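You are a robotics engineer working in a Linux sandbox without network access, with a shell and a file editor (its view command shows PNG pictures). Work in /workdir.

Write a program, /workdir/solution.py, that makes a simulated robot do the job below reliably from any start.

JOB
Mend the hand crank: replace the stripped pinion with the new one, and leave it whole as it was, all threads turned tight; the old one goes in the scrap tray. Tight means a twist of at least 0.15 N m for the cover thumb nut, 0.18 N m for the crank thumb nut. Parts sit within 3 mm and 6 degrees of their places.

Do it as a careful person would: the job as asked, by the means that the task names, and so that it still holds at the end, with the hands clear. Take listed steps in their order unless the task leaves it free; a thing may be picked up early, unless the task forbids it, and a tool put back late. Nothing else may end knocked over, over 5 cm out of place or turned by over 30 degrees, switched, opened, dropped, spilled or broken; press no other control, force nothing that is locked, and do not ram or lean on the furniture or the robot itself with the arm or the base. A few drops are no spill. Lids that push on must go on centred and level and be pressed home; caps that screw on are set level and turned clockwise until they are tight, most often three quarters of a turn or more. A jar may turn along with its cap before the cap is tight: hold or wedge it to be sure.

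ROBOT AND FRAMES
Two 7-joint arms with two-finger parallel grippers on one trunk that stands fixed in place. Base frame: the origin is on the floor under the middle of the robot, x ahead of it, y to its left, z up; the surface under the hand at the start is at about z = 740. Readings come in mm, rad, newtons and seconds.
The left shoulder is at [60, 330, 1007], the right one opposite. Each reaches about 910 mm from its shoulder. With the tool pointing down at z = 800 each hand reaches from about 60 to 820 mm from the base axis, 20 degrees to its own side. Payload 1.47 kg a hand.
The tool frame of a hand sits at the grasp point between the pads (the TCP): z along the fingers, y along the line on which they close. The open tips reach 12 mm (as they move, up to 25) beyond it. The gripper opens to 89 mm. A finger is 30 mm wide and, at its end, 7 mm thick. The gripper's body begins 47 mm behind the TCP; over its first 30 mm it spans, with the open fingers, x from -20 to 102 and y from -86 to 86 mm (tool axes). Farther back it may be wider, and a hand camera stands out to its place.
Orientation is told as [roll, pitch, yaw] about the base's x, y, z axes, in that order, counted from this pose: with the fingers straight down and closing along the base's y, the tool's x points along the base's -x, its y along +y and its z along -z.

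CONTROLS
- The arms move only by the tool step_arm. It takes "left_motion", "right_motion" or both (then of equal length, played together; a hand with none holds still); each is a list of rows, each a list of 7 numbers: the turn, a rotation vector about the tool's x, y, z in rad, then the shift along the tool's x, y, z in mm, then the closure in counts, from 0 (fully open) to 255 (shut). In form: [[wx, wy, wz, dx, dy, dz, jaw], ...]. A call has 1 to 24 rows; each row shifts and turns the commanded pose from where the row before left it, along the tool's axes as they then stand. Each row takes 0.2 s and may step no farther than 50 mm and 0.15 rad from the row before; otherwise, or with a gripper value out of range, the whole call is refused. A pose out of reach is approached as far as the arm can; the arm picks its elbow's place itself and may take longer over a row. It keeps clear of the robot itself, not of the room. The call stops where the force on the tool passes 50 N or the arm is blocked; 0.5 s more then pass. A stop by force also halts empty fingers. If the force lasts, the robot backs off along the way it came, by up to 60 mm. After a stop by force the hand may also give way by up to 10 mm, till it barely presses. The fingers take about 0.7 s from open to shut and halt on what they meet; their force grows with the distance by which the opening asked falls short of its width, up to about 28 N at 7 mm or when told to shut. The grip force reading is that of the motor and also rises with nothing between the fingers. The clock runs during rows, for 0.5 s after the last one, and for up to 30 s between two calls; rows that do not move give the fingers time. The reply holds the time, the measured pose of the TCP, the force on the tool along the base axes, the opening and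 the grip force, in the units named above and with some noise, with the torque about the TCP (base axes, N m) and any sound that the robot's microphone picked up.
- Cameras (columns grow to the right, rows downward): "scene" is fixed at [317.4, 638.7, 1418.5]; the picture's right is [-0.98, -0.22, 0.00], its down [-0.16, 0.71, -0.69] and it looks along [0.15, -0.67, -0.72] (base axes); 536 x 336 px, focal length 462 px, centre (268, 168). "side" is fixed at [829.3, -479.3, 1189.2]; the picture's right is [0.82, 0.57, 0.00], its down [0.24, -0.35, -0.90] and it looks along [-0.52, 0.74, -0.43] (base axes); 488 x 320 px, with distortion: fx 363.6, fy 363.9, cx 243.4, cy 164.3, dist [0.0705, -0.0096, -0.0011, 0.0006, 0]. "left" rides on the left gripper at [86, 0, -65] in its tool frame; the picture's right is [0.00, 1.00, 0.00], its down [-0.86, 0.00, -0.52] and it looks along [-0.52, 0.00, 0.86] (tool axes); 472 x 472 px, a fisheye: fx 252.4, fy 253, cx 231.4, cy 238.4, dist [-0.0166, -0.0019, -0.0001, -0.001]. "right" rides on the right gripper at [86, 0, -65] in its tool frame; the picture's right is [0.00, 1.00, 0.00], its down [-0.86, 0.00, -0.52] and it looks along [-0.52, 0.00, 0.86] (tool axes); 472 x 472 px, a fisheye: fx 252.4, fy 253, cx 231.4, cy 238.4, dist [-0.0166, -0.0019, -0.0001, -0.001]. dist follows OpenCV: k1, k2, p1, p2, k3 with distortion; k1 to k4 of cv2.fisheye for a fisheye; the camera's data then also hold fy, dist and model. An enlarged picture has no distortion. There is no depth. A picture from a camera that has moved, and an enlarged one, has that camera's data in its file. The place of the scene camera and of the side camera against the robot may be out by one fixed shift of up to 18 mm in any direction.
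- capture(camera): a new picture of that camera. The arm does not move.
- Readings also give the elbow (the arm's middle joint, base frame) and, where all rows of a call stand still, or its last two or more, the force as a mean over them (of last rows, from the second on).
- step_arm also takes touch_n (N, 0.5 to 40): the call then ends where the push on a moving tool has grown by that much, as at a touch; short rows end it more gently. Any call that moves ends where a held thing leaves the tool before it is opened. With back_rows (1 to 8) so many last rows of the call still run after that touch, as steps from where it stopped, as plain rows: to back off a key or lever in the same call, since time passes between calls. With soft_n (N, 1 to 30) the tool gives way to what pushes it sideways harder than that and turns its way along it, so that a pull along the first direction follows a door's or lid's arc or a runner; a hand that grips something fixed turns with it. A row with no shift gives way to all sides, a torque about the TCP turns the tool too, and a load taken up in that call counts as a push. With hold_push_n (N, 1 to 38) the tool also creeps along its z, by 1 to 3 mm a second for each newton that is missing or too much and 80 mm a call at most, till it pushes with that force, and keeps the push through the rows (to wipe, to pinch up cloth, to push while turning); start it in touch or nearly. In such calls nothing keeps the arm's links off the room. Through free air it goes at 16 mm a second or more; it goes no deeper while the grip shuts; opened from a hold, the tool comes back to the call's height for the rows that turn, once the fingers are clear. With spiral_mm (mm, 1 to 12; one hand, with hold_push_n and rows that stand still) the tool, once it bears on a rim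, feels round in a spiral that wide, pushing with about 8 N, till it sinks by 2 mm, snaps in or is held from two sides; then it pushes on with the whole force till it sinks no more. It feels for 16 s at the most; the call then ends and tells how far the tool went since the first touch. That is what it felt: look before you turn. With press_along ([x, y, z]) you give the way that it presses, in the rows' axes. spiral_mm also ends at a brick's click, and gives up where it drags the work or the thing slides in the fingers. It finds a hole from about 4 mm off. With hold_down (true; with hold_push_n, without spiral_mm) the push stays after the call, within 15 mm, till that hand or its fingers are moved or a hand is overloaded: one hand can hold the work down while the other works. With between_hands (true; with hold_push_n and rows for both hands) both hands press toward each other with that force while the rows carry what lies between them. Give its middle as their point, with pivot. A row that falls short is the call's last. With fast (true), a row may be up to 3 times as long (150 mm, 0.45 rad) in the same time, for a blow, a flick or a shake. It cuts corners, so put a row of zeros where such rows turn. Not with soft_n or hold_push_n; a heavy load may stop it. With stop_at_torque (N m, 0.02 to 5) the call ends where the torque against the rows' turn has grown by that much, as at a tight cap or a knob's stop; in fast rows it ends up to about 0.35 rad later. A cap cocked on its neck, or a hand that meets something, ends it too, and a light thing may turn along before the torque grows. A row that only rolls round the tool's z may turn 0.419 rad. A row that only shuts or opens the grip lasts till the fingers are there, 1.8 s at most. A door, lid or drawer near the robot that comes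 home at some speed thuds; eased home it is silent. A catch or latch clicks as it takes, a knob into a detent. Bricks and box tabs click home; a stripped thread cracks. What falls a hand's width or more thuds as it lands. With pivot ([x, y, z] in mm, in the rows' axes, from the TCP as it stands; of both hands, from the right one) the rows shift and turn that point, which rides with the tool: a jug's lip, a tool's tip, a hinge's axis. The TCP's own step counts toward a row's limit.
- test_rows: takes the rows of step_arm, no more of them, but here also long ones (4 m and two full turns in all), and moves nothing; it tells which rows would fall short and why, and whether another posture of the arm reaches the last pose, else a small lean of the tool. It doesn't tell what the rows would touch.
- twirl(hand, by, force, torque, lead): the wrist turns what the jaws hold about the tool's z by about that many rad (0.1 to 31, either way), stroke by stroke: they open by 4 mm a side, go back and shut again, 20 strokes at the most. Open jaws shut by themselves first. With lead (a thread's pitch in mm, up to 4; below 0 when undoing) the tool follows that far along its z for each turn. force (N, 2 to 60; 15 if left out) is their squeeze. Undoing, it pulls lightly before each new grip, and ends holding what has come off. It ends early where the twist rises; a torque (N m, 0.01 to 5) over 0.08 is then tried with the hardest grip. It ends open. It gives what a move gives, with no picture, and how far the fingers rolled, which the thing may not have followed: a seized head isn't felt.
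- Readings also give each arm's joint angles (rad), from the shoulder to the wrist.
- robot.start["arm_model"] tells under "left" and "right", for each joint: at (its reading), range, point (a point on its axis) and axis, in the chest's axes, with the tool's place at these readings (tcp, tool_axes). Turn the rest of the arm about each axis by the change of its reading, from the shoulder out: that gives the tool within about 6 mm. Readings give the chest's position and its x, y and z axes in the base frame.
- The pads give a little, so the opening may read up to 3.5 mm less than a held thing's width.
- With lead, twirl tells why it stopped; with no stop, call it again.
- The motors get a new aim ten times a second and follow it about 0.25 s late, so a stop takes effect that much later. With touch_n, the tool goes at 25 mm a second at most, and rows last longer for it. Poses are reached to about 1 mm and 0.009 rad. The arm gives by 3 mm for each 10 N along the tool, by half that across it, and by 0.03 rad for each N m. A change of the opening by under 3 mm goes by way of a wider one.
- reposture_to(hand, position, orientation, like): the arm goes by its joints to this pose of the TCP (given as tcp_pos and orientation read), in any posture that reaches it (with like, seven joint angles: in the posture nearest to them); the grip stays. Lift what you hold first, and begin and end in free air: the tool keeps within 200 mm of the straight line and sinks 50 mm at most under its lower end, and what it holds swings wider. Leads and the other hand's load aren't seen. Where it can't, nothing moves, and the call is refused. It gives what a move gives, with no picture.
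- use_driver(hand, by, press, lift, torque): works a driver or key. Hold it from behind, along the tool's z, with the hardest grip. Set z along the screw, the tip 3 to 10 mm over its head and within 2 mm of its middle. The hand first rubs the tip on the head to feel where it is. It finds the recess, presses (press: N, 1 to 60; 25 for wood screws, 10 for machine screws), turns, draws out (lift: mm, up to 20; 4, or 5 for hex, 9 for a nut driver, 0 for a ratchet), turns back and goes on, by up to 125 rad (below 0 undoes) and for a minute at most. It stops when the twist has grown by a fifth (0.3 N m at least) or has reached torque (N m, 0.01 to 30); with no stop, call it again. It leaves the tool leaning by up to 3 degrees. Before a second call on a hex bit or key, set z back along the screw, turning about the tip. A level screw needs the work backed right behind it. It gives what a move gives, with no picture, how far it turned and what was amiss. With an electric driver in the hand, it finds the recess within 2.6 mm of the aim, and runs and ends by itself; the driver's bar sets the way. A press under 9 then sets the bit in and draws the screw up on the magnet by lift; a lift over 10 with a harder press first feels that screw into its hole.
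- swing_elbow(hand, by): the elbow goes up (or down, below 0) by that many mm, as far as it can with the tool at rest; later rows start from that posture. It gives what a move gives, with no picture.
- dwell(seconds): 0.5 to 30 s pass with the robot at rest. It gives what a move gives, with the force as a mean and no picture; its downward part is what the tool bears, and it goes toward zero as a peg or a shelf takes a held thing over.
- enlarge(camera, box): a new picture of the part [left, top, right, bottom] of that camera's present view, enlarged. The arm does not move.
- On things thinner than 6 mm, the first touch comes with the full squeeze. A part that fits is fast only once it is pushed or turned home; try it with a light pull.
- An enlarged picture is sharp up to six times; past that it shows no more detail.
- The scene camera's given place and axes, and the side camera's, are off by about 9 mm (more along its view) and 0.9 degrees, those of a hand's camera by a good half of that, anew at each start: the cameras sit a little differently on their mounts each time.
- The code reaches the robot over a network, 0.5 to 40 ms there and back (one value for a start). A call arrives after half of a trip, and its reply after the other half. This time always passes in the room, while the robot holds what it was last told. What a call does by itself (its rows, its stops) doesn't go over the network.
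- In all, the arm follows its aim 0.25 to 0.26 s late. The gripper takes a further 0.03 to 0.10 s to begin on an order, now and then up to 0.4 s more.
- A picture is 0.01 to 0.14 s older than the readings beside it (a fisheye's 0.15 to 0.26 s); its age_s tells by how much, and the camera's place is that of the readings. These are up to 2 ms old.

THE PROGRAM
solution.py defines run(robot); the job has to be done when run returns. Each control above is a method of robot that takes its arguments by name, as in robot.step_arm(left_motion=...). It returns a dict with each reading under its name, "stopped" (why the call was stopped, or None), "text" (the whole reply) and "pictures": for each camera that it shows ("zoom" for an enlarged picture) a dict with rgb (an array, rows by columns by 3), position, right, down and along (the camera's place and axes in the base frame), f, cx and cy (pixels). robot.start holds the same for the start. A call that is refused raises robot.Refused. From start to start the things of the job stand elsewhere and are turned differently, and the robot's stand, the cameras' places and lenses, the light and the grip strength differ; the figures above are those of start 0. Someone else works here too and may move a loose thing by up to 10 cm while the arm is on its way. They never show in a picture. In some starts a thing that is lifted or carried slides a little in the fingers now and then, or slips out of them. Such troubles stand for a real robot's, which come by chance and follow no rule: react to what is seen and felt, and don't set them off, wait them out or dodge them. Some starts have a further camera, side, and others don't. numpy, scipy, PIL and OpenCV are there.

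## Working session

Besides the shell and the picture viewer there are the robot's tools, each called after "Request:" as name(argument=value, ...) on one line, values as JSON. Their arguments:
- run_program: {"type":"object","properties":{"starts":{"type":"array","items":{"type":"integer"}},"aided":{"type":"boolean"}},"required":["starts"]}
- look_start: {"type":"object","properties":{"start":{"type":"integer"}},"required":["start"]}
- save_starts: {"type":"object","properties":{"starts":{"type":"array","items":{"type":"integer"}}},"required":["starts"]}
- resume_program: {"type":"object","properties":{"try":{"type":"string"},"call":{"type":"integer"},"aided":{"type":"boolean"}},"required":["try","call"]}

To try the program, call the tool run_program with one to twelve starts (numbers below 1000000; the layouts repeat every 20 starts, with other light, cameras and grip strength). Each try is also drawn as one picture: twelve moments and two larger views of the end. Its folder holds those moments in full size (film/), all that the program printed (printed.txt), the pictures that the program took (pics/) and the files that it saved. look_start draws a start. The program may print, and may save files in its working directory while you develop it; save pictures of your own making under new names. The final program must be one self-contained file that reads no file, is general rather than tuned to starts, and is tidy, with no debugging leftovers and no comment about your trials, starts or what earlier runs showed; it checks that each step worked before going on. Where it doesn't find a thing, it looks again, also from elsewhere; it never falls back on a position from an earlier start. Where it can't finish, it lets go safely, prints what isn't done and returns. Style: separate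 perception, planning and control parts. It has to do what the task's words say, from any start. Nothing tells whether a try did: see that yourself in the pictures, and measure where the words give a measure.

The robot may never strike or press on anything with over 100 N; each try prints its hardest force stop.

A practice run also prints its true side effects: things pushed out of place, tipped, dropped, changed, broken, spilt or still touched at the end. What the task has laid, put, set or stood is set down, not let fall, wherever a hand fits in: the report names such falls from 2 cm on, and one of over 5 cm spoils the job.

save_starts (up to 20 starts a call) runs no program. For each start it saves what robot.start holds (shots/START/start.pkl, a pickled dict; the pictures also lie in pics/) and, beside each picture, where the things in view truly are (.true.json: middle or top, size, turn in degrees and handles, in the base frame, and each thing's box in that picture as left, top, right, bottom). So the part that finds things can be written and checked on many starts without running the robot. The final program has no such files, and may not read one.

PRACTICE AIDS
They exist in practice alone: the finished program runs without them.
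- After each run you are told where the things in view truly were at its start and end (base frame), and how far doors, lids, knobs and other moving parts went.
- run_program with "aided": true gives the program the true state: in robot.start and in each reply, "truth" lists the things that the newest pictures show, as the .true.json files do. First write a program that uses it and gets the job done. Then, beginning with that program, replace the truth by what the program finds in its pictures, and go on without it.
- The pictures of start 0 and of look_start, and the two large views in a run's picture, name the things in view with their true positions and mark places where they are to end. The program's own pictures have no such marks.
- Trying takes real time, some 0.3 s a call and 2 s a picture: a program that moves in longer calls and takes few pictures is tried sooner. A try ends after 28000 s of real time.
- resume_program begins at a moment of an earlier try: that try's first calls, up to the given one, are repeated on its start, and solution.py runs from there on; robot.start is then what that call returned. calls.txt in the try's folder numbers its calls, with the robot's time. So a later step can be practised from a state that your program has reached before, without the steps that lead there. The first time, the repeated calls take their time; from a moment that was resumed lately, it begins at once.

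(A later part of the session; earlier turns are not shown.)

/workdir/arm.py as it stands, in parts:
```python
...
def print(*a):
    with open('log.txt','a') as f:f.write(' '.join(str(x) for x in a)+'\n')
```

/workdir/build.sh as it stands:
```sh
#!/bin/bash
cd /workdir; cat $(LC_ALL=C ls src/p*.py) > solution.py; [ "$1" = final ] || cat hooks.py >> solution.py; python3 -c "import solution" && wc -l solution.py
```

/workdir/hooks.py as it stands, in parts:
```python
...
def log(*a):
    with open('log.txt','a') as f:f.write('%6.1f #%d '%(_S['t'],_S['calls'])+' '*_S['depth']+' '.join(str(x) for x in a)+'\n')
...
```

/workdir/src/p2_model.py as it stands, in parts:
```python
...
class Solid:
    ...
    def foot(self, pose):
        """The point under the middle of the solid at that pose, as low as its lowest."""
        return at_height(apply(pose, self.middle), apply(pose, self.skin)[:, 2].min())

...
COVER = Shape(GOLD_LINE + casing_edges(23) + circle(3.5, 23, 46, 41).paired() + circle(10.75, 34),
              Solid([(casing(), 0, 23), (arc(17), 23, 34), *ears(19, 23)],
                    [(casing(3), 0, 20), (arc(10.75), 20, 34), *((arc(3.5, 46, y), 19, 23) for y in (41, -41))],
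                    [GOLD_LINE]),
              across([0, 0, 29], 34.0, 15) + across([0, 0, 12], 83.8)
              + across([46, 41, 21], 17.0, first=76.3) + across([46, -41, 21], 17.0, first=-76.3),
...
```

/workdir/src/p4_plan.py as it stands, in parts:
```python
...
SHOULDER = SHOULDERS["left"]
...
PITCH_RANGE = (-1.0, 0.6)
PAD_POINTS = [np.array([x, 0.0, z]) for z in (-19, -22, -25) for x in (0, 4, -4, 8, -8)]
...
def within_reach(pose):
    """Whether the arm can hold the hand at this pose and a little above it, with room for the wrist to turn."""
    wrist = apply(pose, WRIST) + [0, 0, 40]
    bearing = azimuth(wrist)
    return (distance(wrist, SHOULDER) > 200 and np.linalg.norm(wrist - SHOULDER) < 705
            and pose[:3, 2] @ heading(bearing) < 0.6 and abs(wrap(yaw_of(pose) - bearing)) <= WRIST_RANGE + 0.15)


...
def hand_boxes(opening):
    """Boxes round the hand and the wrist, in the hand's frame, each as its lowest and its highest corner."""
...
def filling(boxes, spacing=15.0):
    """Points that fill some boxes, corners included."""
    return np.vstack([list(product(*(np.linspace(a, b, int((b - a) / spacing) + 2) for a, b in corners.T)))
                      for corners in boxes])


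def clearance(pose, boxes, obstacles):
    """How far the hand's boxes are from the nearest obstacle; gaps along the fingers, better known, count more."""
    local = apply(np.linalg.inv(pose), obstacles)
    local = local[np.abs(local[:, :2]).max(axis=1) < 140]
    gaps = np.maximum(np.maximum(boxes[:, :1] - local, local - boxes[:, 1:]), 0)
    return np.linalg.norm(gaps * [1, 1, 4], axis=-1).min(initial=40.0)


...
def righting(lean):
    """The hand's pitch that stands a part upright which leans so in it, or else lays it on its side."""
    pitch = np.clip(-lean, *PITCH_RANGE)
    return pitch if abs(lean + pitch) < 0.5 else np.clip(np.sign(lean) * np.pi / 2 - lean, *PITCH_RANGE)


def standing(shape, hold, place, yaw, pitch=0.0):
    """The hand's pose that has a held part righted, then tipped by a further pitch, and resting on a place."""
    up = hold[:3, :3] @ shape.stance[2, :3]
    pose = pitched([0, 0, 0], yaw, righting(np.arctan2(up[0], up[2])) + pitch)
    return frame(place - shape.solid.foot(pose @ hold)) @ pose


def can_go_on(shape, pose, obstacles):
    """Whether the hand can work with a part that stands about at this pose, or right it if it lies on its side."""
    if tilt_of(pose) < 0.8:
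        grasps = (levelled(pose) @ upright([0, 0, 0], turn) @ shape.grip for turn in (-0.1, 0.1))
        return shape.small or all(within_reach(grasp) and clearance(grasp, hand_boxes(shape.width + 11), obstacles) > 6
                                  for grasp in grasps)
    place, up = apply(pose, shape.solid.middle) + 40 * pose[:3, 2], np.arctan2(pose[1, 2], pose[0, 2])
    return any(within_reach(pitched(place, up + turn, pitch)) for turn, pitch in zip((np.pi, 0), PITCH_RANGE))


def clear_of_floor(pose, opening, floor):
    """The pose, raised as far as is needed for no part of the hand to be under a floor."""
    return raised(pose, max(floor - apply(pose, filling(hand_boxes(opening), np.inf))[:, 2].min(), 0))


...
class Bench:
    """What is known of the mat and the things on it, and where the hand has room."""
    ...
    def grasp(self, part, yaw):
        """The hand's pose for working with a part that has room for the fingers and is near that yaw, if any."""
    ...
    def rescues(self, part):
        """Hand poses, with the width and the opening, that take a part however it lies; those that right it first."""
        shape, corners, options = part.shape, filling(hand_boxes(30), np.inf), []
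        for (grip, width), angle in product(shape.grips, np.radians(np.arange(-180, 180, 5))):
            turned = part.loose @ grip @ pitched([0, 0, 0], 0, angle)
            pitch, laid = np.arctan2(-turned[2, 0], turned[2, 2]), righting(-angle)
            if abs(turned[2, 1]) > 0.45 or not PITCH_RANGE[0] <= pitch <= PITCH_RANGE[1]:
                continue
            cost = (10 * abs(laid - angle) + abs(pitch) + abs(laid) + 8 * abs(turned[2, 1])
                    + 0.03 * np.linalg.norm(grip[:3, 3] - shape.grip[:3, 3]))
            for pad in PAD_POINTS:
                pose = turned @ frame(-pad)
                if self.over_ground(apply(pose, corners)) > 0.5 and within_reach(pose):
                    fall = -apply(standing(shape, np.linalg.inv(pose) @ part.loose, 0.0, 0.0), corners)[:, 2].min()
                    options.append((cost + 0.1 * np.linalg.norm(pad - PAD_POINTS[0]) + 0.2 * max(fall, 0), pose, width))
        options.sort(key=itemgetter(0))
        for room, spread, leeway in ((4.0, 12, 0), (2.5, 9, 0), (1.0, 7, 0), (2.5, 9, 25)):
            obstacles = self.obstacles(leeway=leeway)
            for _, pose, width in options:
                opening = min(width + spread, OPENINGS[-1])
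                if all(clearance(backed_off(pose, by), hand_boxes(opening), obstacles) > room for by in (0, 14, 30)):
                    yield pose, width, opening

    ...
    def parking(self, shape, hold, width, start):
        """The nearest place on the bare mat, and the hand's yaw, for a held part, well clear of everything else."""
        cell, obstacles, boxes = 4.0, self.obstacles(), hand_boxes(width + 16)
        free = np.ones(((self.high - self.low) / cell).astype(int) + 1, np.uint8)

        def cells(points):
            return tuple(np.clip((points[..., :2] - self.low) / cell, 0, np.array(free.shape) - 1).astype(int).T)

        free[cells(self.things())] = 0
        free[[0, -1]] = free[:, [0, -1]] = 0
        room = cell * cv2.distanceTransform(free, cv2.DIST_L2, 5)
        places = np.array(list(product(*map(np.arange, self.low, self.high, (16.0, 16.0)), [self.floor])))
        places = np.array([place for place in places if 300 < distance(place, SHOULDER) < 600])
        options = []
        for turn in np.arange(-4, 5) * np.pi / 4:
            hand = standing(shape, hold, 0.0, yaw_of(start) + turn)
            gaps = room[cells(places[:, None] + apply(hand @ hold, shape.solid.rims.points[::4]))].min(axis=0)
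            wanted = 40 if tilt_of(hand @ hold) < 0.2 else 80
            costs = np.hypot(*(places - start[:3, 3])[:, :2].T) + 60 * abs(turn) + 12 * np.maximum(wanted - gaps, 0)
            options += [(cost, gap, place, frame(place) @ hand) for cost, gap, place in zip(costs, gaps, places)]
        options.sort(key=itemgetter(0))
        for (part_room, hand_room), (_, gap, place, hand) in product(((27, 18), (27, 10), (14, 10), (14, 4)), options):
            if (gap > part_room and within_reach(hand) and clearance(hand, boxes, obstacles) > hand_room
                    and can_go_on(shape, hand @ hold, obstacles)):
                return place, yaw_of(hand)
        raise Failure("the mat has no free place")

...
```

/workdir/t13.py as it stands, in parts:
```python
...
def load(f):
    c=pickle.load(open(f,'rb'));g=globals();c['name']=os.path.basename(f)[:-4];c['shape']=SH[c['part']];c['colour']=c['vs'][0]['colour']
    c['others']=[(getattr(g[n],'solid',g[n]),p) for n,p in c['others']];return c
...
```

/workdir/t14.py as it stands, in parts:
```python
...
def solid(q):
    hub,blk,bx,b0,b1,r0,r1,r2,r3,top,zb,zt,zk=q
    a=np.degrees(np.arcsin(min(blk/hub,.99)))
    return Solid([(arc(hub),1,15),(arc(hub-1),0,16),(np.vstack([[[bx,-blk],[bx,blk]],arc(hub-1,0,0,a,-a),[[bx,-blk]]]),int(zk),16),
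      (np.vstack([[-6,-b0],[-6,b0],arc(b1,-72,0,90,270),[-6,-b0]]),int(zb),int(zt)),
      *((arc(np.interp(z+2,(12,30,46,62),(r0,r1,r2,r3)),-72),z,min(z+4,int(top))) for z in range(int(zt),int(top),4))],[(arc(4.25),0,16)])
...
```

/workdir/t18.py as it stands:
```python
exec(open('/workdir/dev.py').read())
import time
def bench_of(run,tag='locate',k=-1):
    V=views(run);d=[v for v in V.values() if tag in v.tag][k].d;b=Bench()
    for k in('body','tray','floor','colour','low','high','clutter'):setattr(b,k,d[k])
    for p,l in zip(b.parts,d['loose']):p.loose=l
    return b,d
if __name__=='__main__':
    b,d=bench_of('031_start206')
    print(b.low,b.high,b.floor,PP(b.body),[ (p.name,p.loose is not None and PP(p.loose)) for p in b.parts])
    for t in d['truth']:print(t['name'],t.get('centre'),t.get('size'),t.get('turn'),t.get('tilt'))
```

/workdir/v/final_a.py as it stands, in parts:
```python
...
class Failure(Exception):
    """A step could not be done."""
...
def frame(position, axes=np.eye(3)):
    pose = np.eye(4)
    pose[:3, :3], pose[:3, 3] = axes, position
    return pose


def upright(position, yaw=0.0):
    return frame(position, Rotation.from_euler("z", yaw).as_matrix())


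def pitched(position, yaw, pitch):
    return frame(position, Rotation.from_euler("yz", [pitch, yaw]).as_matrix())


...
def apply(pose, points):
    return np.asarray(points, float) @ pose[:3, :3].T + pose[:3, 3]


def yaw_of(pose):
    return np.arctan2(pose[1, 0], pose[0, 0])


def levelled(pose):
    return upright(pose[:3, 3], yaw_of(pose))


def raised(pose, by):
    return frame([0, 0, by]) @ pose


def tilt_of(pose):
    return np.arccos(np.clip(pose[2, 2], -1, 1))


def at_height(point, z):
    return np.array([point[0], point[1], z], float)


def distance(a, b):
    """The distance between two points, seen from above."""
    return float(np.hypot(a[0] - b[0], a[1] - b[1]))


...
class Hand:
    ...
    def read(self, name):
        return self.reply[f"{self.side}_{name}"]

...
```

```bash
cd /workdir && rm -rf runs/032*/pics; awk '/===== 6/{f=1} f' runs/032_start114/log.txt | grep -v "^ *[0-9.]* #[0-9]* *\. " | cut -c1-190 | head -150
```

```text
 441.8 #323 ===== 6 scrapping the stripped pinion cpu 20
 441.8 #323 > scrap stripped pinion
 441.8 #323  > find_tray 
 447.2 #327  > take stripped pinion -0.98
 447.2 #327   > reach_for stripped pinion -0.98
 447.2 #327    > measure_crank -1.49
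 450.0 #330     < refine v56 (390.8 38.7 751.9 | 0.0 0.0 -85.3) [0 1 5] = [(390.8 38.8 751.9 | 0.0 0.0 -85.3) 0.87]
 450.0 #330     < refine v56 (390.8 38.7 751.9 | 0.0 0.0 -85.3) [0 1 5] = [(390.8 38.8 751.9 | 0.0 0.0 -85.3) 0.87]
 457.9 #337    < fit_gripped v57 PINION (394.7 -9.1 777.9 | 0.0 0.0 -85.3) = [(394.6 -9.0 778.0 | 0.0 0.0 -85.4) 0.82]
 457.9 #337   < reach_for  = (394.6 -9.0 778.0 | 0.0 0.0 -85.4)
 458.8 #338   > lift stripped pinion (394.6 -9.0 778.0 | 0.0 0.0 -85.4) 19 12
 461.5 #339   < lift  = True
 461.5 #339  < scrapping PINION (-4.7 -0.5 -28.5 | 0.0 0.0 0.1) -1.49 = [[ 360.56 -124.71  755.9 ] 4.38 0.00]
 461.5 #339  > set_down [ 360.56 -124.71  755.9 ] 4.38 0.00
 463.8 #341   !! set_down Lost a part slipped out of the fingers in scrap/set_down
 463.8 #341 > recover stripped pinion
 463.8 #341  > stand_back 
 469.1 #345  > locate stripped pinion 0
 469.1 #345   > survey 
 479.0 #352   < survey  = [v58 v59]
 493.6 #365   < find_tumbled v60 PINION [452. 197.] H23 m=0.30  = (459.0 204.7 766.1 | 67.7 16.3 -167.9)
 512.0 #377   < find_tumbled v64 PINION [535. 204.] H23 m=0.46  = (528.3 217.3 768.6 | -179.6 21.9 99.5)
 534.4 #389   < find_tumbled v68 PINION [382. -42.] H58 m=0.54  = (420.5 -10.2 794.2 | -160.3 8.0 80.9)
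 555.5 #401   < find_tumbled v72 PINION [326. -42.] H58 m=0.32  = (363.4 -22.9 810.2 | -136.3 44.5 94.8)
 574.1 #413   < find_tumbled v76 PINION [382.  14.] H88 m=0.38  = (374.5 43.9 796.5 | 58.2 -1.3 -124.1)
 574.1 #413   > straighten 
 600.0 #428   < find_tumbled v80 PINION [438. -42.] H40 m=0.64  = (420.8 -10.4 792.3 | -179.5 7.3 -142.1)
 600.0 #428  < locate  = (420.8 -10.4 792.3 | -179.5 7.3 -142.1)
 600.0 #428  > rescue stripped pinion []
 621.5 #435   > lift stripped pinion (420.8 -10.1 792.3 | -179.5 7.3 -142.1) 19 12
 623.5 #436   < lift  = True
 623.5 #436   > park 
 623.5 #436    < parking PINION (-4.0 -0.1 -20.1 | -153.6 23.7 -129.4) 23.50 (433.9 -13.5 827.1 = [[472.  388.  751.9] 0.71]
 623.5 #436    > set_down [472.  388.  751.9] 0.71
 630.8 #439     < check_hold  = False
 636.2 #444     < fit_gripped v84 PINION (466.8 382.5 751.9 | 0.0 0.0 -49.3) = [(475.7 380.8 749.0 | -1.3 0.7 -49.8) 0.35]
 638.2 #445     !! set_down Lost the stripped pinion is not seen to stand in recover/rescue/park/set_down
 638.2 #445  > stand_back 
 642.4 #448  > locate stripped pinion 0
 642.4 #448   > survey 
 651.5 #455   < survey  = [v85 v86]
 668.8 #468   < find_tumbled v87 PINION [473. 389.] H3 m=0.73  = (467.2 381.6 763.3 | -89.3 7.9 -51.3)
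 668.8 #468  < locate  = (467.2 381.6 763.3 | -89.3 7.9 -51.3)
 668.8 #468  > rescue stripped pinion []
 687.5 #475   > lift stripped pinion (467.1 381.7 763.3 | -89.3 7.9 -51.3) 19 12
 689.4 #476   < lift  = True
 689.4 #476   > park 
 689.4 #476    < parking PINION (1.7 -0.0 -19.1 | -95.1 0.0 89.8) 23.70 (468.5 379.5 801.1 | -7 = [[552.  356.  751.9] -2.48]
 689.4 #476    > set_down [552.  356.  751.9] -2.48
 692.6 #479     < check_hold  = False
 698.1 #484     < fit_gripped v91 PINION (546.4 350.3 751.9 | 0.0 0.0 -52.1) = [(548.6 353.8 745.2 | -6.4 -0.3 -49.5) 0.36]
 700.4 #485     !! set_down Lost the stripped pinion is not seen to stand in recover/rescue/park/set_down
 700.4 #485  > stand_back 
 704.6 #488  > locate stripped pinion 0
 704.6 #488   > survey 
 715.1 #495   < survey  = [v92 v93]
 732.4 #508   < find_tumbled v94 PINION [552. 358.] H3 m=0.77  = (545.3 351.5 763.6 | 89.7 -6.6 127.5)
 732.4 #508  < locate  = (545.3 351.5 763.6 | 89.7 -6.6 127.5)
 732.4 #508  > rescue stripped pinion []
 752.7 #515   > lift stripped pinion (545.8 350.8 763.5 | 89.7 -6.6 127.5) 19 12
 754.6 #516   < lift  = True
 754.6 #516   > park 
 754.6 #516    < parking PINION (5.9 -0.0 -19.5 | 90.1 -0.0 -90.0) 23.10 (551.8 353.0 801.6 | - = [[552.  356.  751.9] -1.70]
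 754.6 #516    > set_down [552.  356.  751.9] -1.70
 758.7 #519     < check_hold  = False
 764.2 #524     < fit_gripped v98 PINION (551.6 348.1 751.9 | 0.0 0.0 172.5) = [(550.3 345.6 749.0 | 14.9 -0.1 171.3) 0.34]
 766.3 #525     !! set_down Lost the stripped pinion is not seen to stand in recover/rescue/park/set_down
 766.3 #525  > stand_back 
 770.5 #528  > locate stripped pinion 0
 770.5 #528   > survey 
 780.0 #535   < survey  = [v99 v100]
 797.3 #548   < find_tumbled v101 PINION [553. 358.] H3 m=0.75  = (550.6 348.5 763.8 | -95.4 66.7 -12.2)
 797.3 #548  < locate  = (550.6 348.5 763.8 | -95.4 66.7 -12.2)
 797.3 #548  > rescue stripped pinion []
 816.3 #555   > lift stripped pinion (551.1 348.4 763.8 | -95.4 66.7 -12.2) 19 12
 818.3 #556   < lift  = True
 818.3 #556   > park 
 818.3 #556    < parking PINION (5.9 -0.1 -18.9 | -90.1 60.2 89.8) 23.40 (553.9 354.8 801.7 | - = [[552.  356.  751.9] -1.70]
 818.3 #556    > set_down [552.  356.  751.9] -1.70
 820.9 #559     < check_hold  = False
 826.2 #564     < fit_gripped v105 PINION (550.4 347.7 751.9 | 0.0 0.0 -6.9) = [(552.3 332.8 759.2 | -7.0 -1.3 -17.0) 0.32]
 828.3 #565     !! set_down Lost the stripped pinion is not seen to stand in recover/rescue/park/set_down
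 828.3 #565  > stand_back 
 832.8 #568  > locate stripped pinion 0
 832.8 #568   > survey 
 842.1 #575   < survey  = [v106 v107]
 842.1 #575   > straighten 
 860.3 #590   < find_tumbled v108 PINION [559. 356.] H3 m=0.79  = (556.9 347.5 763.1 | -90.7 23.4 -7.6)
 860.3 #590  < locate  = (556.9 347.5 763.1 | -90.7 23.4 -7.6)
 860.3 #590  > rescue stripped pinion []
 877.2 #597   > lift stripped pinion (556.6 347.5 763.0 | -90.7 23.4 -7.6) 19 12
 879.1 #598   < lift  = True
 879.1 #598   > park 
 879.1 #598    < parking PINION (6.0 0.0 -19.3 | -89.8 29.9 90.1) 23.50 (555.6 354.4 801.1 | 6. = [[552.  356.  751.9] -1.70]
 879.1 #598    > set_down [552.  356.  751.9] -1.70
 881.7 #601     < check_hold  = False
 887.2 #606     < fit_gripped v112 PINION (550.9 348.8 751.9 | 0.0 0.0 -7.2) = [(545.0 331.6 761.6 | -9.0 -0.1 -8.3) 0.32]
 889.5 #607     !! set_down Lost the stripped pinion is not seen to stand in recover/rescue/park/set_down
 889.5 #607  > stand_back 
 893.8 #610  > locate stripped pinion 0
 893.8 #610   > survey 
 903.1 #617   < survey  = [v113 v114]
 903.1 #617   > straighten 
 921.2 #632   < find_tumbled v115 PINION [547. 358.] H3 m=0.74  = (544.1 349.5 763.4 | -91.3 0.8 -7.5)
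 921.2 #632  < locate  = (544.1 349.5 763.4 | -91.3 0.8 -7.5)
 921.2 #632  > rescue stripped pinion []
 940.7 #639   > lift stripped pinion (544.4 349.5 763.4 | -91.3 0.8 -7.5) 19 12
 942.6 #640   < lift  = True
 942.6 #640   > park 
 942.6 #640    < parking PINION (5.1 -0.1 -19.0 | -90.1 0.3 90.0) 23.00 (545.1 355.5 801.0 | -0 = [[552.  356.  751.9] -1.70]
 942.6 #640    > set_down [552.  356.  751.9] -1.70
 945.2 #643     < check_hold  = False
 950.7 #648     < fit_gripped v119 PINION (552.1 347.9 751.9 | 0.0 0.0 -7.5) = [(553.6 350.7 752.6 | 25.1 -0.5 -14.5) 0.31]
 953.0 #649     !! set_down Lost the stripped pinion is not seen to stand in recover/rescue/park/set_down
 953.0 #649  > stand_back 
 957.2 #652  > locate stripped pinion 0
 957.2 #652   > survey 
 967.3 #659   < survey  = [v120 v121]
 986.1 #672   < find_tumbled v122 PINION [554. 357.] H3 m=0.74  = (551.9 347.9 763.6 | 92.4 68.5 175.0)
 986.1 #672  < locate  = (551.9 347.9 763.6 | 92.4 68.5 175.0)
 986.1 #672  > rescue stripped pinion []
1003.5 #679   > lift stripped pinion (552.5 347.8 763.5 | 92.4 68.5 175.0) 19 12
1005.4 #680   < lift  = True
1005.4 #680   > park 
1005.4 #680    < parking PINION (6.6 0.0 -19.2 | 91.1 75.2 -89.1) 23.40 (555.4 354.2 801.5 | -6 = [[552.  356.  751.9] -1.70]
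1005.4 #680    > set_down [552.  356.  751.9] -1.70
1008.0 #683     < check_hold  = False
1013.5 #688     < fit_gripped v126 PINION (550.9 348.7 751.9 | 0.0 0.0 171.8) = [(555.3 342.3 751.4 | 24.3 0.4 172.7) 0.33]
1015.7 #689     !! set_down Lost the stripped pinion is not seen to stand in recover/rescue/park/set_down
1015.7 #689  > stand_back 
1020.1 #692  > locate stripped pinion 0
1020.1 #692   > survey 
1029.4 #699   < survey  = [v127 v128]
1029.4 #699   > straighten 
1048.2 #714   < find_tumbled v129 PINION [559. 358.] H3 m=0.77  = (557.4 349.1 763.0 | -90.1 82.8 -7.1)
1048.2 #714  < locate  = (557.4 349.1 763.0 | -90.1 82.8 -7.1)
1048.2 #714  > rescue stripped pinion []
1067.8 #721   > lift stripped pinion (557.7 349.0 763.0 | -90.1 82.8 -7.1) 19 12
1069.8 #722   < lift  = True
1069.8 #722   > park 
1069.8 #722    < parking PINION (5.5 -0.0 -19.0 | 24.0 89.9 -156.1) 23.40 (555.8 355.2 800.6 |  = [[552.  356.  751.9] -1.69]
1069.8 #722    > set_down [552.  356.  751.9] -1.69
1072.4 #725     < check_hold  = False
1078.0 #730     < fit_gripped v133 PINION (550.4 347.8 751.9 | 0.0 0.0 156.2) = [(550.3 346.6 746.7 | 14.1 4.2 157.4) 0.39]
1080.0 #731     !! set_down Lost the stripped pinion is not seen to stand in recover/rescue/park/set_down
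1080.0 #731  > stand_back 
1084.2 #734  > locate stripped pinion 0
1084.2 #734   > survey 
1093.6 #741   < survey  = [v134 v135]
1093.6 #741   > straighten 
```

```bash
cd /workdir && grep -H '!!' runs/032*/log.txt | grep -v start114 | cut -c1-200
```

```text
runs/032_start119/log.txt: 501.7 #369      !! find Lost the new pinion is not where it was in fit/bring/take/reach_for/find
```

```bash
cd /workdir && python3 - <<'EOF'
p='src/p4_plan.py';s=open(p).read()
def rep(a,b):
    global s
    assert s.count(a)==1,(s.count(a),a)
    s=s.replace(a,b)
i=s.index('def can_go_on(');j=s.index('def clear_of_floor(')
s=s[:i]+'''def catches(shape, pose):
    """Ways to take a part at any pose, the best first: the cost, the grip's frame, its width and the lean left."""
    found = []
    for (grip, width), angle in product(shape.grips, np.radians(np.arange(-180, 180, 5))):
        turned = pose @ grip @ pitched([0, 0, 0], 0, angle)
        pitch, laid = np.arctan2(-turned[2, 0], turned[2, 2]), righting(-angle)
        if abs(turned[2, 1]) < 0.45 and PITCH_RANGE[0] <= pitch <= PITCH_RANGE[1]:
            cost = (10 * abs(laid - angle) + abs(pitch) + abs(laid) + 8 * abs(turned[2, 1])
                    + 0.03 * np.linalg.norm(grip[:3, 3] - shape.grip[:3, 3]))
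            found.append((cost, turned, width, abs(laid - angle)))
    return sorted(found, key=itemgetter(0))


def next_grasps(shape, pose):
    """Hand poses, with the width, that work with a part standing at this pose, or that right it if it lies."""
    if tilt_of(pose) < 0.8:
        return [] if shape.small else [(levelled(pose) @ shape.grip, shape.width)]
    return [(grip @ frame(-PAD_POINTS[0]), width) for _, grip, width, lean in catches(shape, pose) if lean < 0.2][:6]


def has_room(pose, width, obstacles, room):
    """Whether the hand, open round something of that width, has so much room at this pose, turned a little or not."""
    poses = [frame(pose[:3, 3], upright([0, 0, 0], turn)[:3, :3] @ pose[:3, :3]) for turn in (-0.1, 0.1)]
    return (all(map(within_reach, poses))
            and all(clearance(turned, hand_boxes(width + 24), obstacles) > room for turned in poses))


'''+s[j:]
i=s.index('        shape, corners, options = part.shape, filling');j=s.index('            for pad in PAD_POINTS:')
s=s[:i]+'''        shape, corners, options = part.shape, filling(hand_boxes(30), np.inf), []
        for cost, grip, width, _ in catches(shape, part.loose):
'''+s[j:]
rep('''            for pad in PAD_POINTS:
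                pose = turned @ frame(-pad)''','''            for pad in PAD_POINTS:
                pose = grip @ frame(-pad)''')
i=s.index('            options += [(cost, gap, place, frame(place) @ hand)');j=s.index('        raise Failure("the mat has no free place")')
s=s[:i]+'''            grasps = next_grasps(shape, hand @ hold)
            options += [(cost, gap, place, frame(place) @ hand, grasps) for cost, gap, place in zip(costs, gaps, places)]
        options.sort(key=itemgetter(0))
        for part_room, hand_room, next_room in ((27, 18, 6), (27, 10, 6), (14, 10, 3), (14, 4, 3), (14, 4, -1)):
            for _, gap, place, hand, grasps in options:
                if gap > part_room and within_reach(hand) and clearance(hand, boxes, obstacles) > hand_room:
                    rooms = (has_room(frame(place) @ grasp, across, obstacles, next_room) for grasp, across in grasps)
                    if not grasps or any(rooms):
                        return place, yaw_of(hand)
'''+s[j:]
s=s.replace('has_room(frame(place) @ grasp, across, obstacles, next_room) for grasp, across in grasps','has_room(frame(place) @ grasp, span, obstacles, next_room) for grasp, span in grasps')
open(p,'w').write(s)
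EOF
cat > t20.py <<'EOF'
# planner-only simulation of the righting loop on real bench states
from t18 import *
import sys,glob
def bench(run,k):
    c=pickle.load(open('runs/%s/ck%d.pkl'%(run,k),'rb'));b=Bench();vars(b).update(c['bench'])
    for p,d in zip(b.parts,c['parts']):vars(p).update(d)
    return b
def rest(shape,pose,floor,rng):
    t=tilt_of(pose)
    if t<.55:return upright(at_height(pose[:3,3],floor),yaw_of(pose))
    if shape is COVER:
        if rng.random()<.5:return upright(at_height(pose[:3,3],floor),yaw_of(pose)+rng.normal(0,.2))
    ax=np.cross([0,0,1],pose[:3,2]);ax/=np.linalg.norm(ax)+1e-9
    goal=np.pi/2 if t<2.4 and shape is not COVER else np.pi
    m=apply(pose,shape.solid.middle);R=Rotation.from_rotvec([0,0,rng.normal(0,.08)]).as_matrix()@Rotation.from_rotvec(ax*(goal-t)).as_matrix()@pose[:3,:3]
    p=frame(m-R@shape.solid.middle+np.r_[rng.normal(0,2,2),0],R);return raised(p,floor+.2-shape.solid.foot(p)[2])
def sim(b,part,rng,say=False):
    shape=part.shape;log=[]
    for n in range(7):
        if tilt_of(part.loose)<.25 and b.grasp(part,0.) is not None:return n,log
        r=next(b.rescues(part),None)
        if r is None:return 'nograsp',log
        hold=np.linalg.inv(r[0])@part.loose;part.held=True
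        try:pl,yaw=b.parking(shape,hold,r[1],raised(r[0],20))
        except Failure:part.held=False;return 'noplace',log
        part.held=False;p=standing(shape,hold,pl,yaw)@hold;part.loose=rest(shape,p,b.floor,rng);log.append('%s t%.0f'%(pl[:2].round(),np.degrees(tilt_of(p))))
    return 'loop',log
if __name__=='__main__':
    seed=int(sys.argv[1]);rng=np.random.default_rng(seed);runs=sorted(x.split('/')[1] for x in glob.glob('runs/03[12]_*/ck7.pkl')+glob.glob('runs/02[4-7]_*/ck7.pkl'))
    if seed==0:
        b,d=bench_of('032_start114');part=b.old_pinion;part.loose=frame([545.3,351.5,764.6],Rotation.from_euler('xyz',[89.7,-6.6,127.5],degrees=True).as_matrix())
        part.loose=frame([551.9,347.9,764.6],Rotation.from_euler('xyz',[-90,0,-7.5],degrees=True).as_matrix());print(sim(b,part,rng),flush=True)
    for i in range(int(sys.argv[2])):
        run=rng.choice(runs);b=bench(run,7);k=rng.choice([0,1,1,2,4,6]);part=b.parts[k];sh=part.shape
        things=b.things(without=part)
        for _ in range(200):
            t=rng.choice([np.pi/2,np.pi/2,np.pi,0]) if sh.small else rng.choice([np.pi/2,0]) if k==1 else rng.choice([np.pi,0])
            R=Rotation.from_euler('xz',[t*rng.choice([-1,1]),rng.uniform(0,6.28)]).as_matrix();c=np.r_[rng.uniform(b.low+sh.solid.extent,b.high-sh.solid.extent),b.floor]
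            p=frame(c-R@sh.solid.middle,R);p=raised(p,b.floor+.2-sh.solid.foot(p)[2])
            if cKDTree(things[:,:2]).query(apply(p,sh.solid.skin)[:,:2])[0].min()>6 and 260<distance(c,SHOULDER)<660:break
        part.loose=p;t0=time.time();r=sim(b,part,rng);print(run[4:],part.name,c[:2].round(),'t%.0f'%np.degrees(t),r,'%.0fs'%(time.time()-t0),flush=True)
EOF
(timeout 540 python3 t20.py 0 60 > o0.txt 2>&1 &) ; timeout 540 python3 t20.py 1 60 > o1.txt 2>&1; sleep 3; cat o0.txt o1.txt | cut -c1-170
```

```text
(2, ['[552. 324.] t90', '[568.  36.] t6'])
start31 crank thumb nut [624. 106.] t90 (1, ['[602. 120.] t1']) 1s
start116 crank thumb nut [488. 194.] t180 (2, ['[442.   7.] t113', '[458.  23.] t3']) 3s
start111 crank arm [532. 435.] t90 (1, ['[492. 119.] t26']) 1s
start31 crank thumb nut [520. 318.] t0 (0, []) 0s
start116 crank arm [459. 224.] t0 (1, ['[458. 167.] t4']) 3s
start111 new pinion [695. 159.] t0 (0, []) 0s
start113 gear cover [478. 324.] t180 (1, ['[520. 292.] t103']) 4s
start212 crank thumb nut [699. 187.] t180 (2, ['[507. 118.] t98', '[507. 134.] t3']) 5s
start44 crank arm [573. 450.] t90 (1, ['[619. 423.] t1']) 1s
start217 gear cover [458. 435.] t0 (0, []) 0s
start60 crank arm [ 440. -174.] t0 (1, ['[ 408. -139.] t4']) 2s
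start61 crank arm [438. -91.] t0 (1, ['[471. -92.] t4']) 2s
start112 cover thumb nut [633. 251.] t90 (1, ['[475. 312.] t18']) 1s
start110 cover thumb nut [447.  11.] t90 (1, ['[ 359. -155.] t28']) 1s
start212 new pinion [599. 287.] t0 (0, []) 0s
start117 crank thumb nut [347. 250.] t0 (0, []) 0s
start201 crank arm [453. 238.] t0 (0, []) 0s
start67 crank thumb nut [566. 482.] t90 (1, ['[507. 425.] t3']) 1s
start41 gear cover [460. 361.] t0 (0, []) 0s
start210 gear cover [442. 390.] t180 (3, ['[471. 357.] t113', '[471. 357.] t116', '[471. 357.] t116']) 16s
start119 crank arm [520. 213.] t0 (0, []) 0s
start216 new pinion [499. 358.] t0 (0, []) 0s
start41 crank arm [373. 275.] t90 (1, ['[487. -90.] t8']) 1s
start113 crank arm [547. -95.] t0 (1, ['[424. 164.] t4']) 2s
start60 gear cover [ 403. -229.] t180 ('loop', ['[ 376. -171.] t116', '[ 376. -155.] t93', '[ 376. -171.] t98', '[ 376. -171.] t108', '[ 376. -171.] t108', '[ 376. -171.]
start201 cover thumb nut [402. 369.] t0 (0, []) 0s
start42 crank arm [411. 299.] t90 (1, ['[423. 356.] t3']) 0s
start203 new pinion [342. 394.] t90 (1, ['[391. 199.] t8']) 1s
start73 crank thumb nut [521. 242.] t180 (2, ['[361. 227.] t98', '[393. 211.] t3']) 6s
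start61 cover thumb nut [343. 381.] t90 (1, ['[487. -76.] t26']) 1s
start216 new pinion [632. 410.] t0 (0, []) 0s
start116 cover thumb nut [540. 456.] t180 (2, ['[426. -57.] t98', '[442. -25.] t3']) 4s
start73 cover thumb nut [421. 392.] t90 (1, ['[409. 211.] t1']) 1s
start41 cover thumb nut [408. 142.] t180 (2, ['[519.  86.] t98', '[487.  70.] t3']) 4s
start111 crank thumb nut [657. 444.] t0 (0, []) 0s
start216 crank arm [445. -79.] t0 (0, []) 0s
start68 crank arm [524.  97.] t0 (0, []) 0s
start211 cover thumb nut [461. 392.] t90 (1, ['[490. 231.] t1']) 1s
start110 crank thumb nut [551. 108.] t0 (0, []) 0s
start60 gear cover [360. -46.] t180 (3, ['[ 376. -139.] t93', '[ 392. -155.] t93', '[ 392. -155.] t98']) 10s
start210 new pinion [338.   0.] t180 (2, ['[343. -59.] t91', '[359. -59.] t8']) 3s
start68 crank arm [444.  31.] t0 (0, []) 0s
start60 crank arm [ 418. -209.] t0 (1, ['[ 408. -139.] t4']) 2s
start42 crank arm [361. -43.] t0 (0, []) 0s
start204 cover thumb nut [504. 420.] t90 (2, ['[490. 311.] t90', '[490. 295.] t1']) 4s
start61 gear cover [ 471. -106.] t0 (0, []) 0s
start42 crank thumb nut [390. 339.] t90 (1, ['[359. -12.] t13']) 1s
start115 crank arm [460. 507.] t0 (1, ['[438. 472.] t4']) 2s
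start67 gear cover [658. 407.] t180 (3, ['[587. 441.] t116', '[587. 409.] t93', '[603. 409.] t0']) 13s
start117 cover thumb nut [364. 292.] t0 (0, []) 0s
start118 new pinion [540. 442.] t90 (2, ['[502. 424.] t90', '[358.   8.] t8']) 4s
start116 crank thumb nut [557. 466.] t90 (2, ['[602. 375.] t90', '[458.  39.] t3']) 4s
start203 cover thumb nut [549.  47.] t0 (0, []) 0s
start115 crank arm [398. 377.] t0 (1, ['[390. 408.] t4']) 2s
start32 crank arm [623. 213.] t90 (1, ['[524. 264.] t23']) 1s
start111 new pinion [601.   9.] t90 (1, ['[508.  23.] t3']) 1s
start68 new pinion [531. -73.] t180 (2, ['[524. -23.] t91', '[556.  -7.] t3']) 3s
start116 crank arm [472.  72.] t0 (0, []) 0s
start204 crank thumb nut [469. 241.] t180 (2, ['[490. 231.] t98', '[506. 231.] t3']) 2s
start41 crank arm [511. -76.] t0 (0, []) 0s
start41 crank arm [484. 238.] t0 (0, []) 0s
start210 crank arm [392. 265.] t0 (0, []) 0s
start112 cover thumb nut [549. -13.] t0 (0, []) 0s
start212 new pinion [546. 496.] t0 (1, ['[555. 470.] t0']) 1s
start29 cover thumb nut [657. 383.] t180 (2, ['[474. -57.] t98', '[490. -57.] t3']) 3s
start68 crank arm [463. 497.] t0 (1, ['[556. 105.] t4']) 2s
start112 crank arm [537. -97.] t0 (1, ['[523. 248.] t4']) 2s
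start29 crank thumb nut [605. 318.] t0 (0, []) 0s
start216 new pinion [425.  36.] t90 ('nograsp', []) 11s
start41 crank thumb nut [467. 171.] t180 (2, ['[519. 118.] t98', '[535. 150.] t3']) 6s
start42 crank thumb nut [ 310. -216.] t180 (2, ['[327.  20.] t98', '[343.   4.] t3']) 3s
start119 crank thumb nut [466. 141.] t90 (1, ['[491. 117.] t1']) 1s
start208 cover thumb nut [541. 502.] t90 (1, ['[396.  57.] t28']) 1s
start30 gear cover [ 345. -194.] t0 (0, []) 0s
start60 new pinion [388. 282.] t90 (1, ['[ 376. -155.] t21']) 1s
start201 crank thumb nut [448. 441.] t0 (1, ['[455. 421.] t0']) 2s
start60 crank arm [ 354. -202.] t90 (1, ['[ 376. -155.] t1']) 1s
start115 crank arm [342. 102.] t0 (0, []) 0s
start204 crank thumb nut [ 459. -174.] t90 (2, ['[506. 231.] t90', '[506. 231.] t8']) 2s
start44 crank arm [520. 223.] t0 (0, []) 0s
start78 crank arm [503. 342.] t0 (0, []) 0s
start29 new pinion [501.  39.] t180 (2, ['[474. -25.] t91', '[490. -41.] t3']) 3s
start217 crank arm [501.  45.] t90 (1, ['[424. 360.] t3']) 1s
start41 gear cover [499. 324.] t180 (2, ['[471. 374.] t126', '[487. 358.] t0']) 10s
start32 new pinion [526.  36.] t90 (1, ['[476. 280.] t18']) 1s
start201 cover thumb nut [337. 257.] t90 (1, ['[455. 421.] t13']) 1s
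start60 crank arm [378. 131.] t0 (0, []) 0s
start113 gear cover [489. 231.] t180 (4, ['[504. 292.] t103', '[504. 292.] t98', '[520. 292.] t113', '[504. 308.] t116']) 19s
start210 crank thumb nut [ 432. -188.] t90 (1, ['[391. -91.] t3']) 2s
start208 cover thumb nut [385. 141.] t180 (2, ['[396.  57.] t98', '[396.  41.] t3']) 2s
start212 crank arm [532.   6.] t0 (1, ['[491. 246.] t4']) 2s
start30 new pinion [439. 167.] t90 (1, ['[ 375. -171.] t26']) 8s
start201 cover thumb nut [519. 417.] t180 (2, ['[391. 309.] t98', '[439. 437.] t3']) 11s
start78 crank arm [462. 376.] t0 (0, []) 0s
start203 crank thumb nut [367.  71.] t0 (0, []) 0s
start42 new pinion [374.   5.] t90 (1, ['[391.  68.] t3']) 1s
start204 crank arm [508. 105.] t90 (1, ['[506.  55.] t1']) 1s
start78 crank thumb nut [ 449. -182.] t0 (1, ['[502. -74.] t0']) 2s
start111 cover thumb nut [505. 416.] t90 (1, ['[492. 231.] t8']) 1s
start216 cover thumb nut [514. 459.] t90 (2, ['[523. 424.] t90', '[443. -24.] t3']) 4s
start44 new pinion [513. 433.] t0 (0, []) 0s
start217 new pinion [430. 513.] t90 (2, ['[424. 376.] t90', '[392. 344.] t1']) 2s
start211 crank arm [641. 191.] t0 (1, ['[490. 119.] t4']) 3s
start61 crank thumb nut [323. 267.] t90 (1, ['[487. -76.] t18']) 3s
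start111 crank arm [494. 149.] t90 (1, ['[492.  87.] t1']) 1s
start116 crank thumb nut [483. 460.] t180 (2, ['[426. -41.] t98', '[442. -25.] t3']) 8s
start115 gear cover [380. 488.] t0 (0, []) 0s
start41 crank arm [509. 153.] t90 (1, ['[455. 230.] t1']) 1s
start119 cover thumb nut [709. 382.] t180 (2, ['[459. 213.] t98', '[475. 213.] t3']) 5s
start118 crank arm [358.   1.] t0 (0, []) 0s
start110 new pinion [ 371. -105.] t180 (2, ['[ 359. -155.] t91', '[ 375. -155.] t8']) 3s
start117 crank arm [427. 176.] t90 (1, ['[424. 281.] t8']) 1s
```

```bash
cd /workdir && echo '{"chaos":0.5,"until":1500,"edge":[201,206],"seed":3}' > cfg.json && ./build.sh && awk 'length>120{print FILENAME": "FNR": "length}' src/*
```

```text
2075 solution.py
src/p4_plan.py: 310: 121
```

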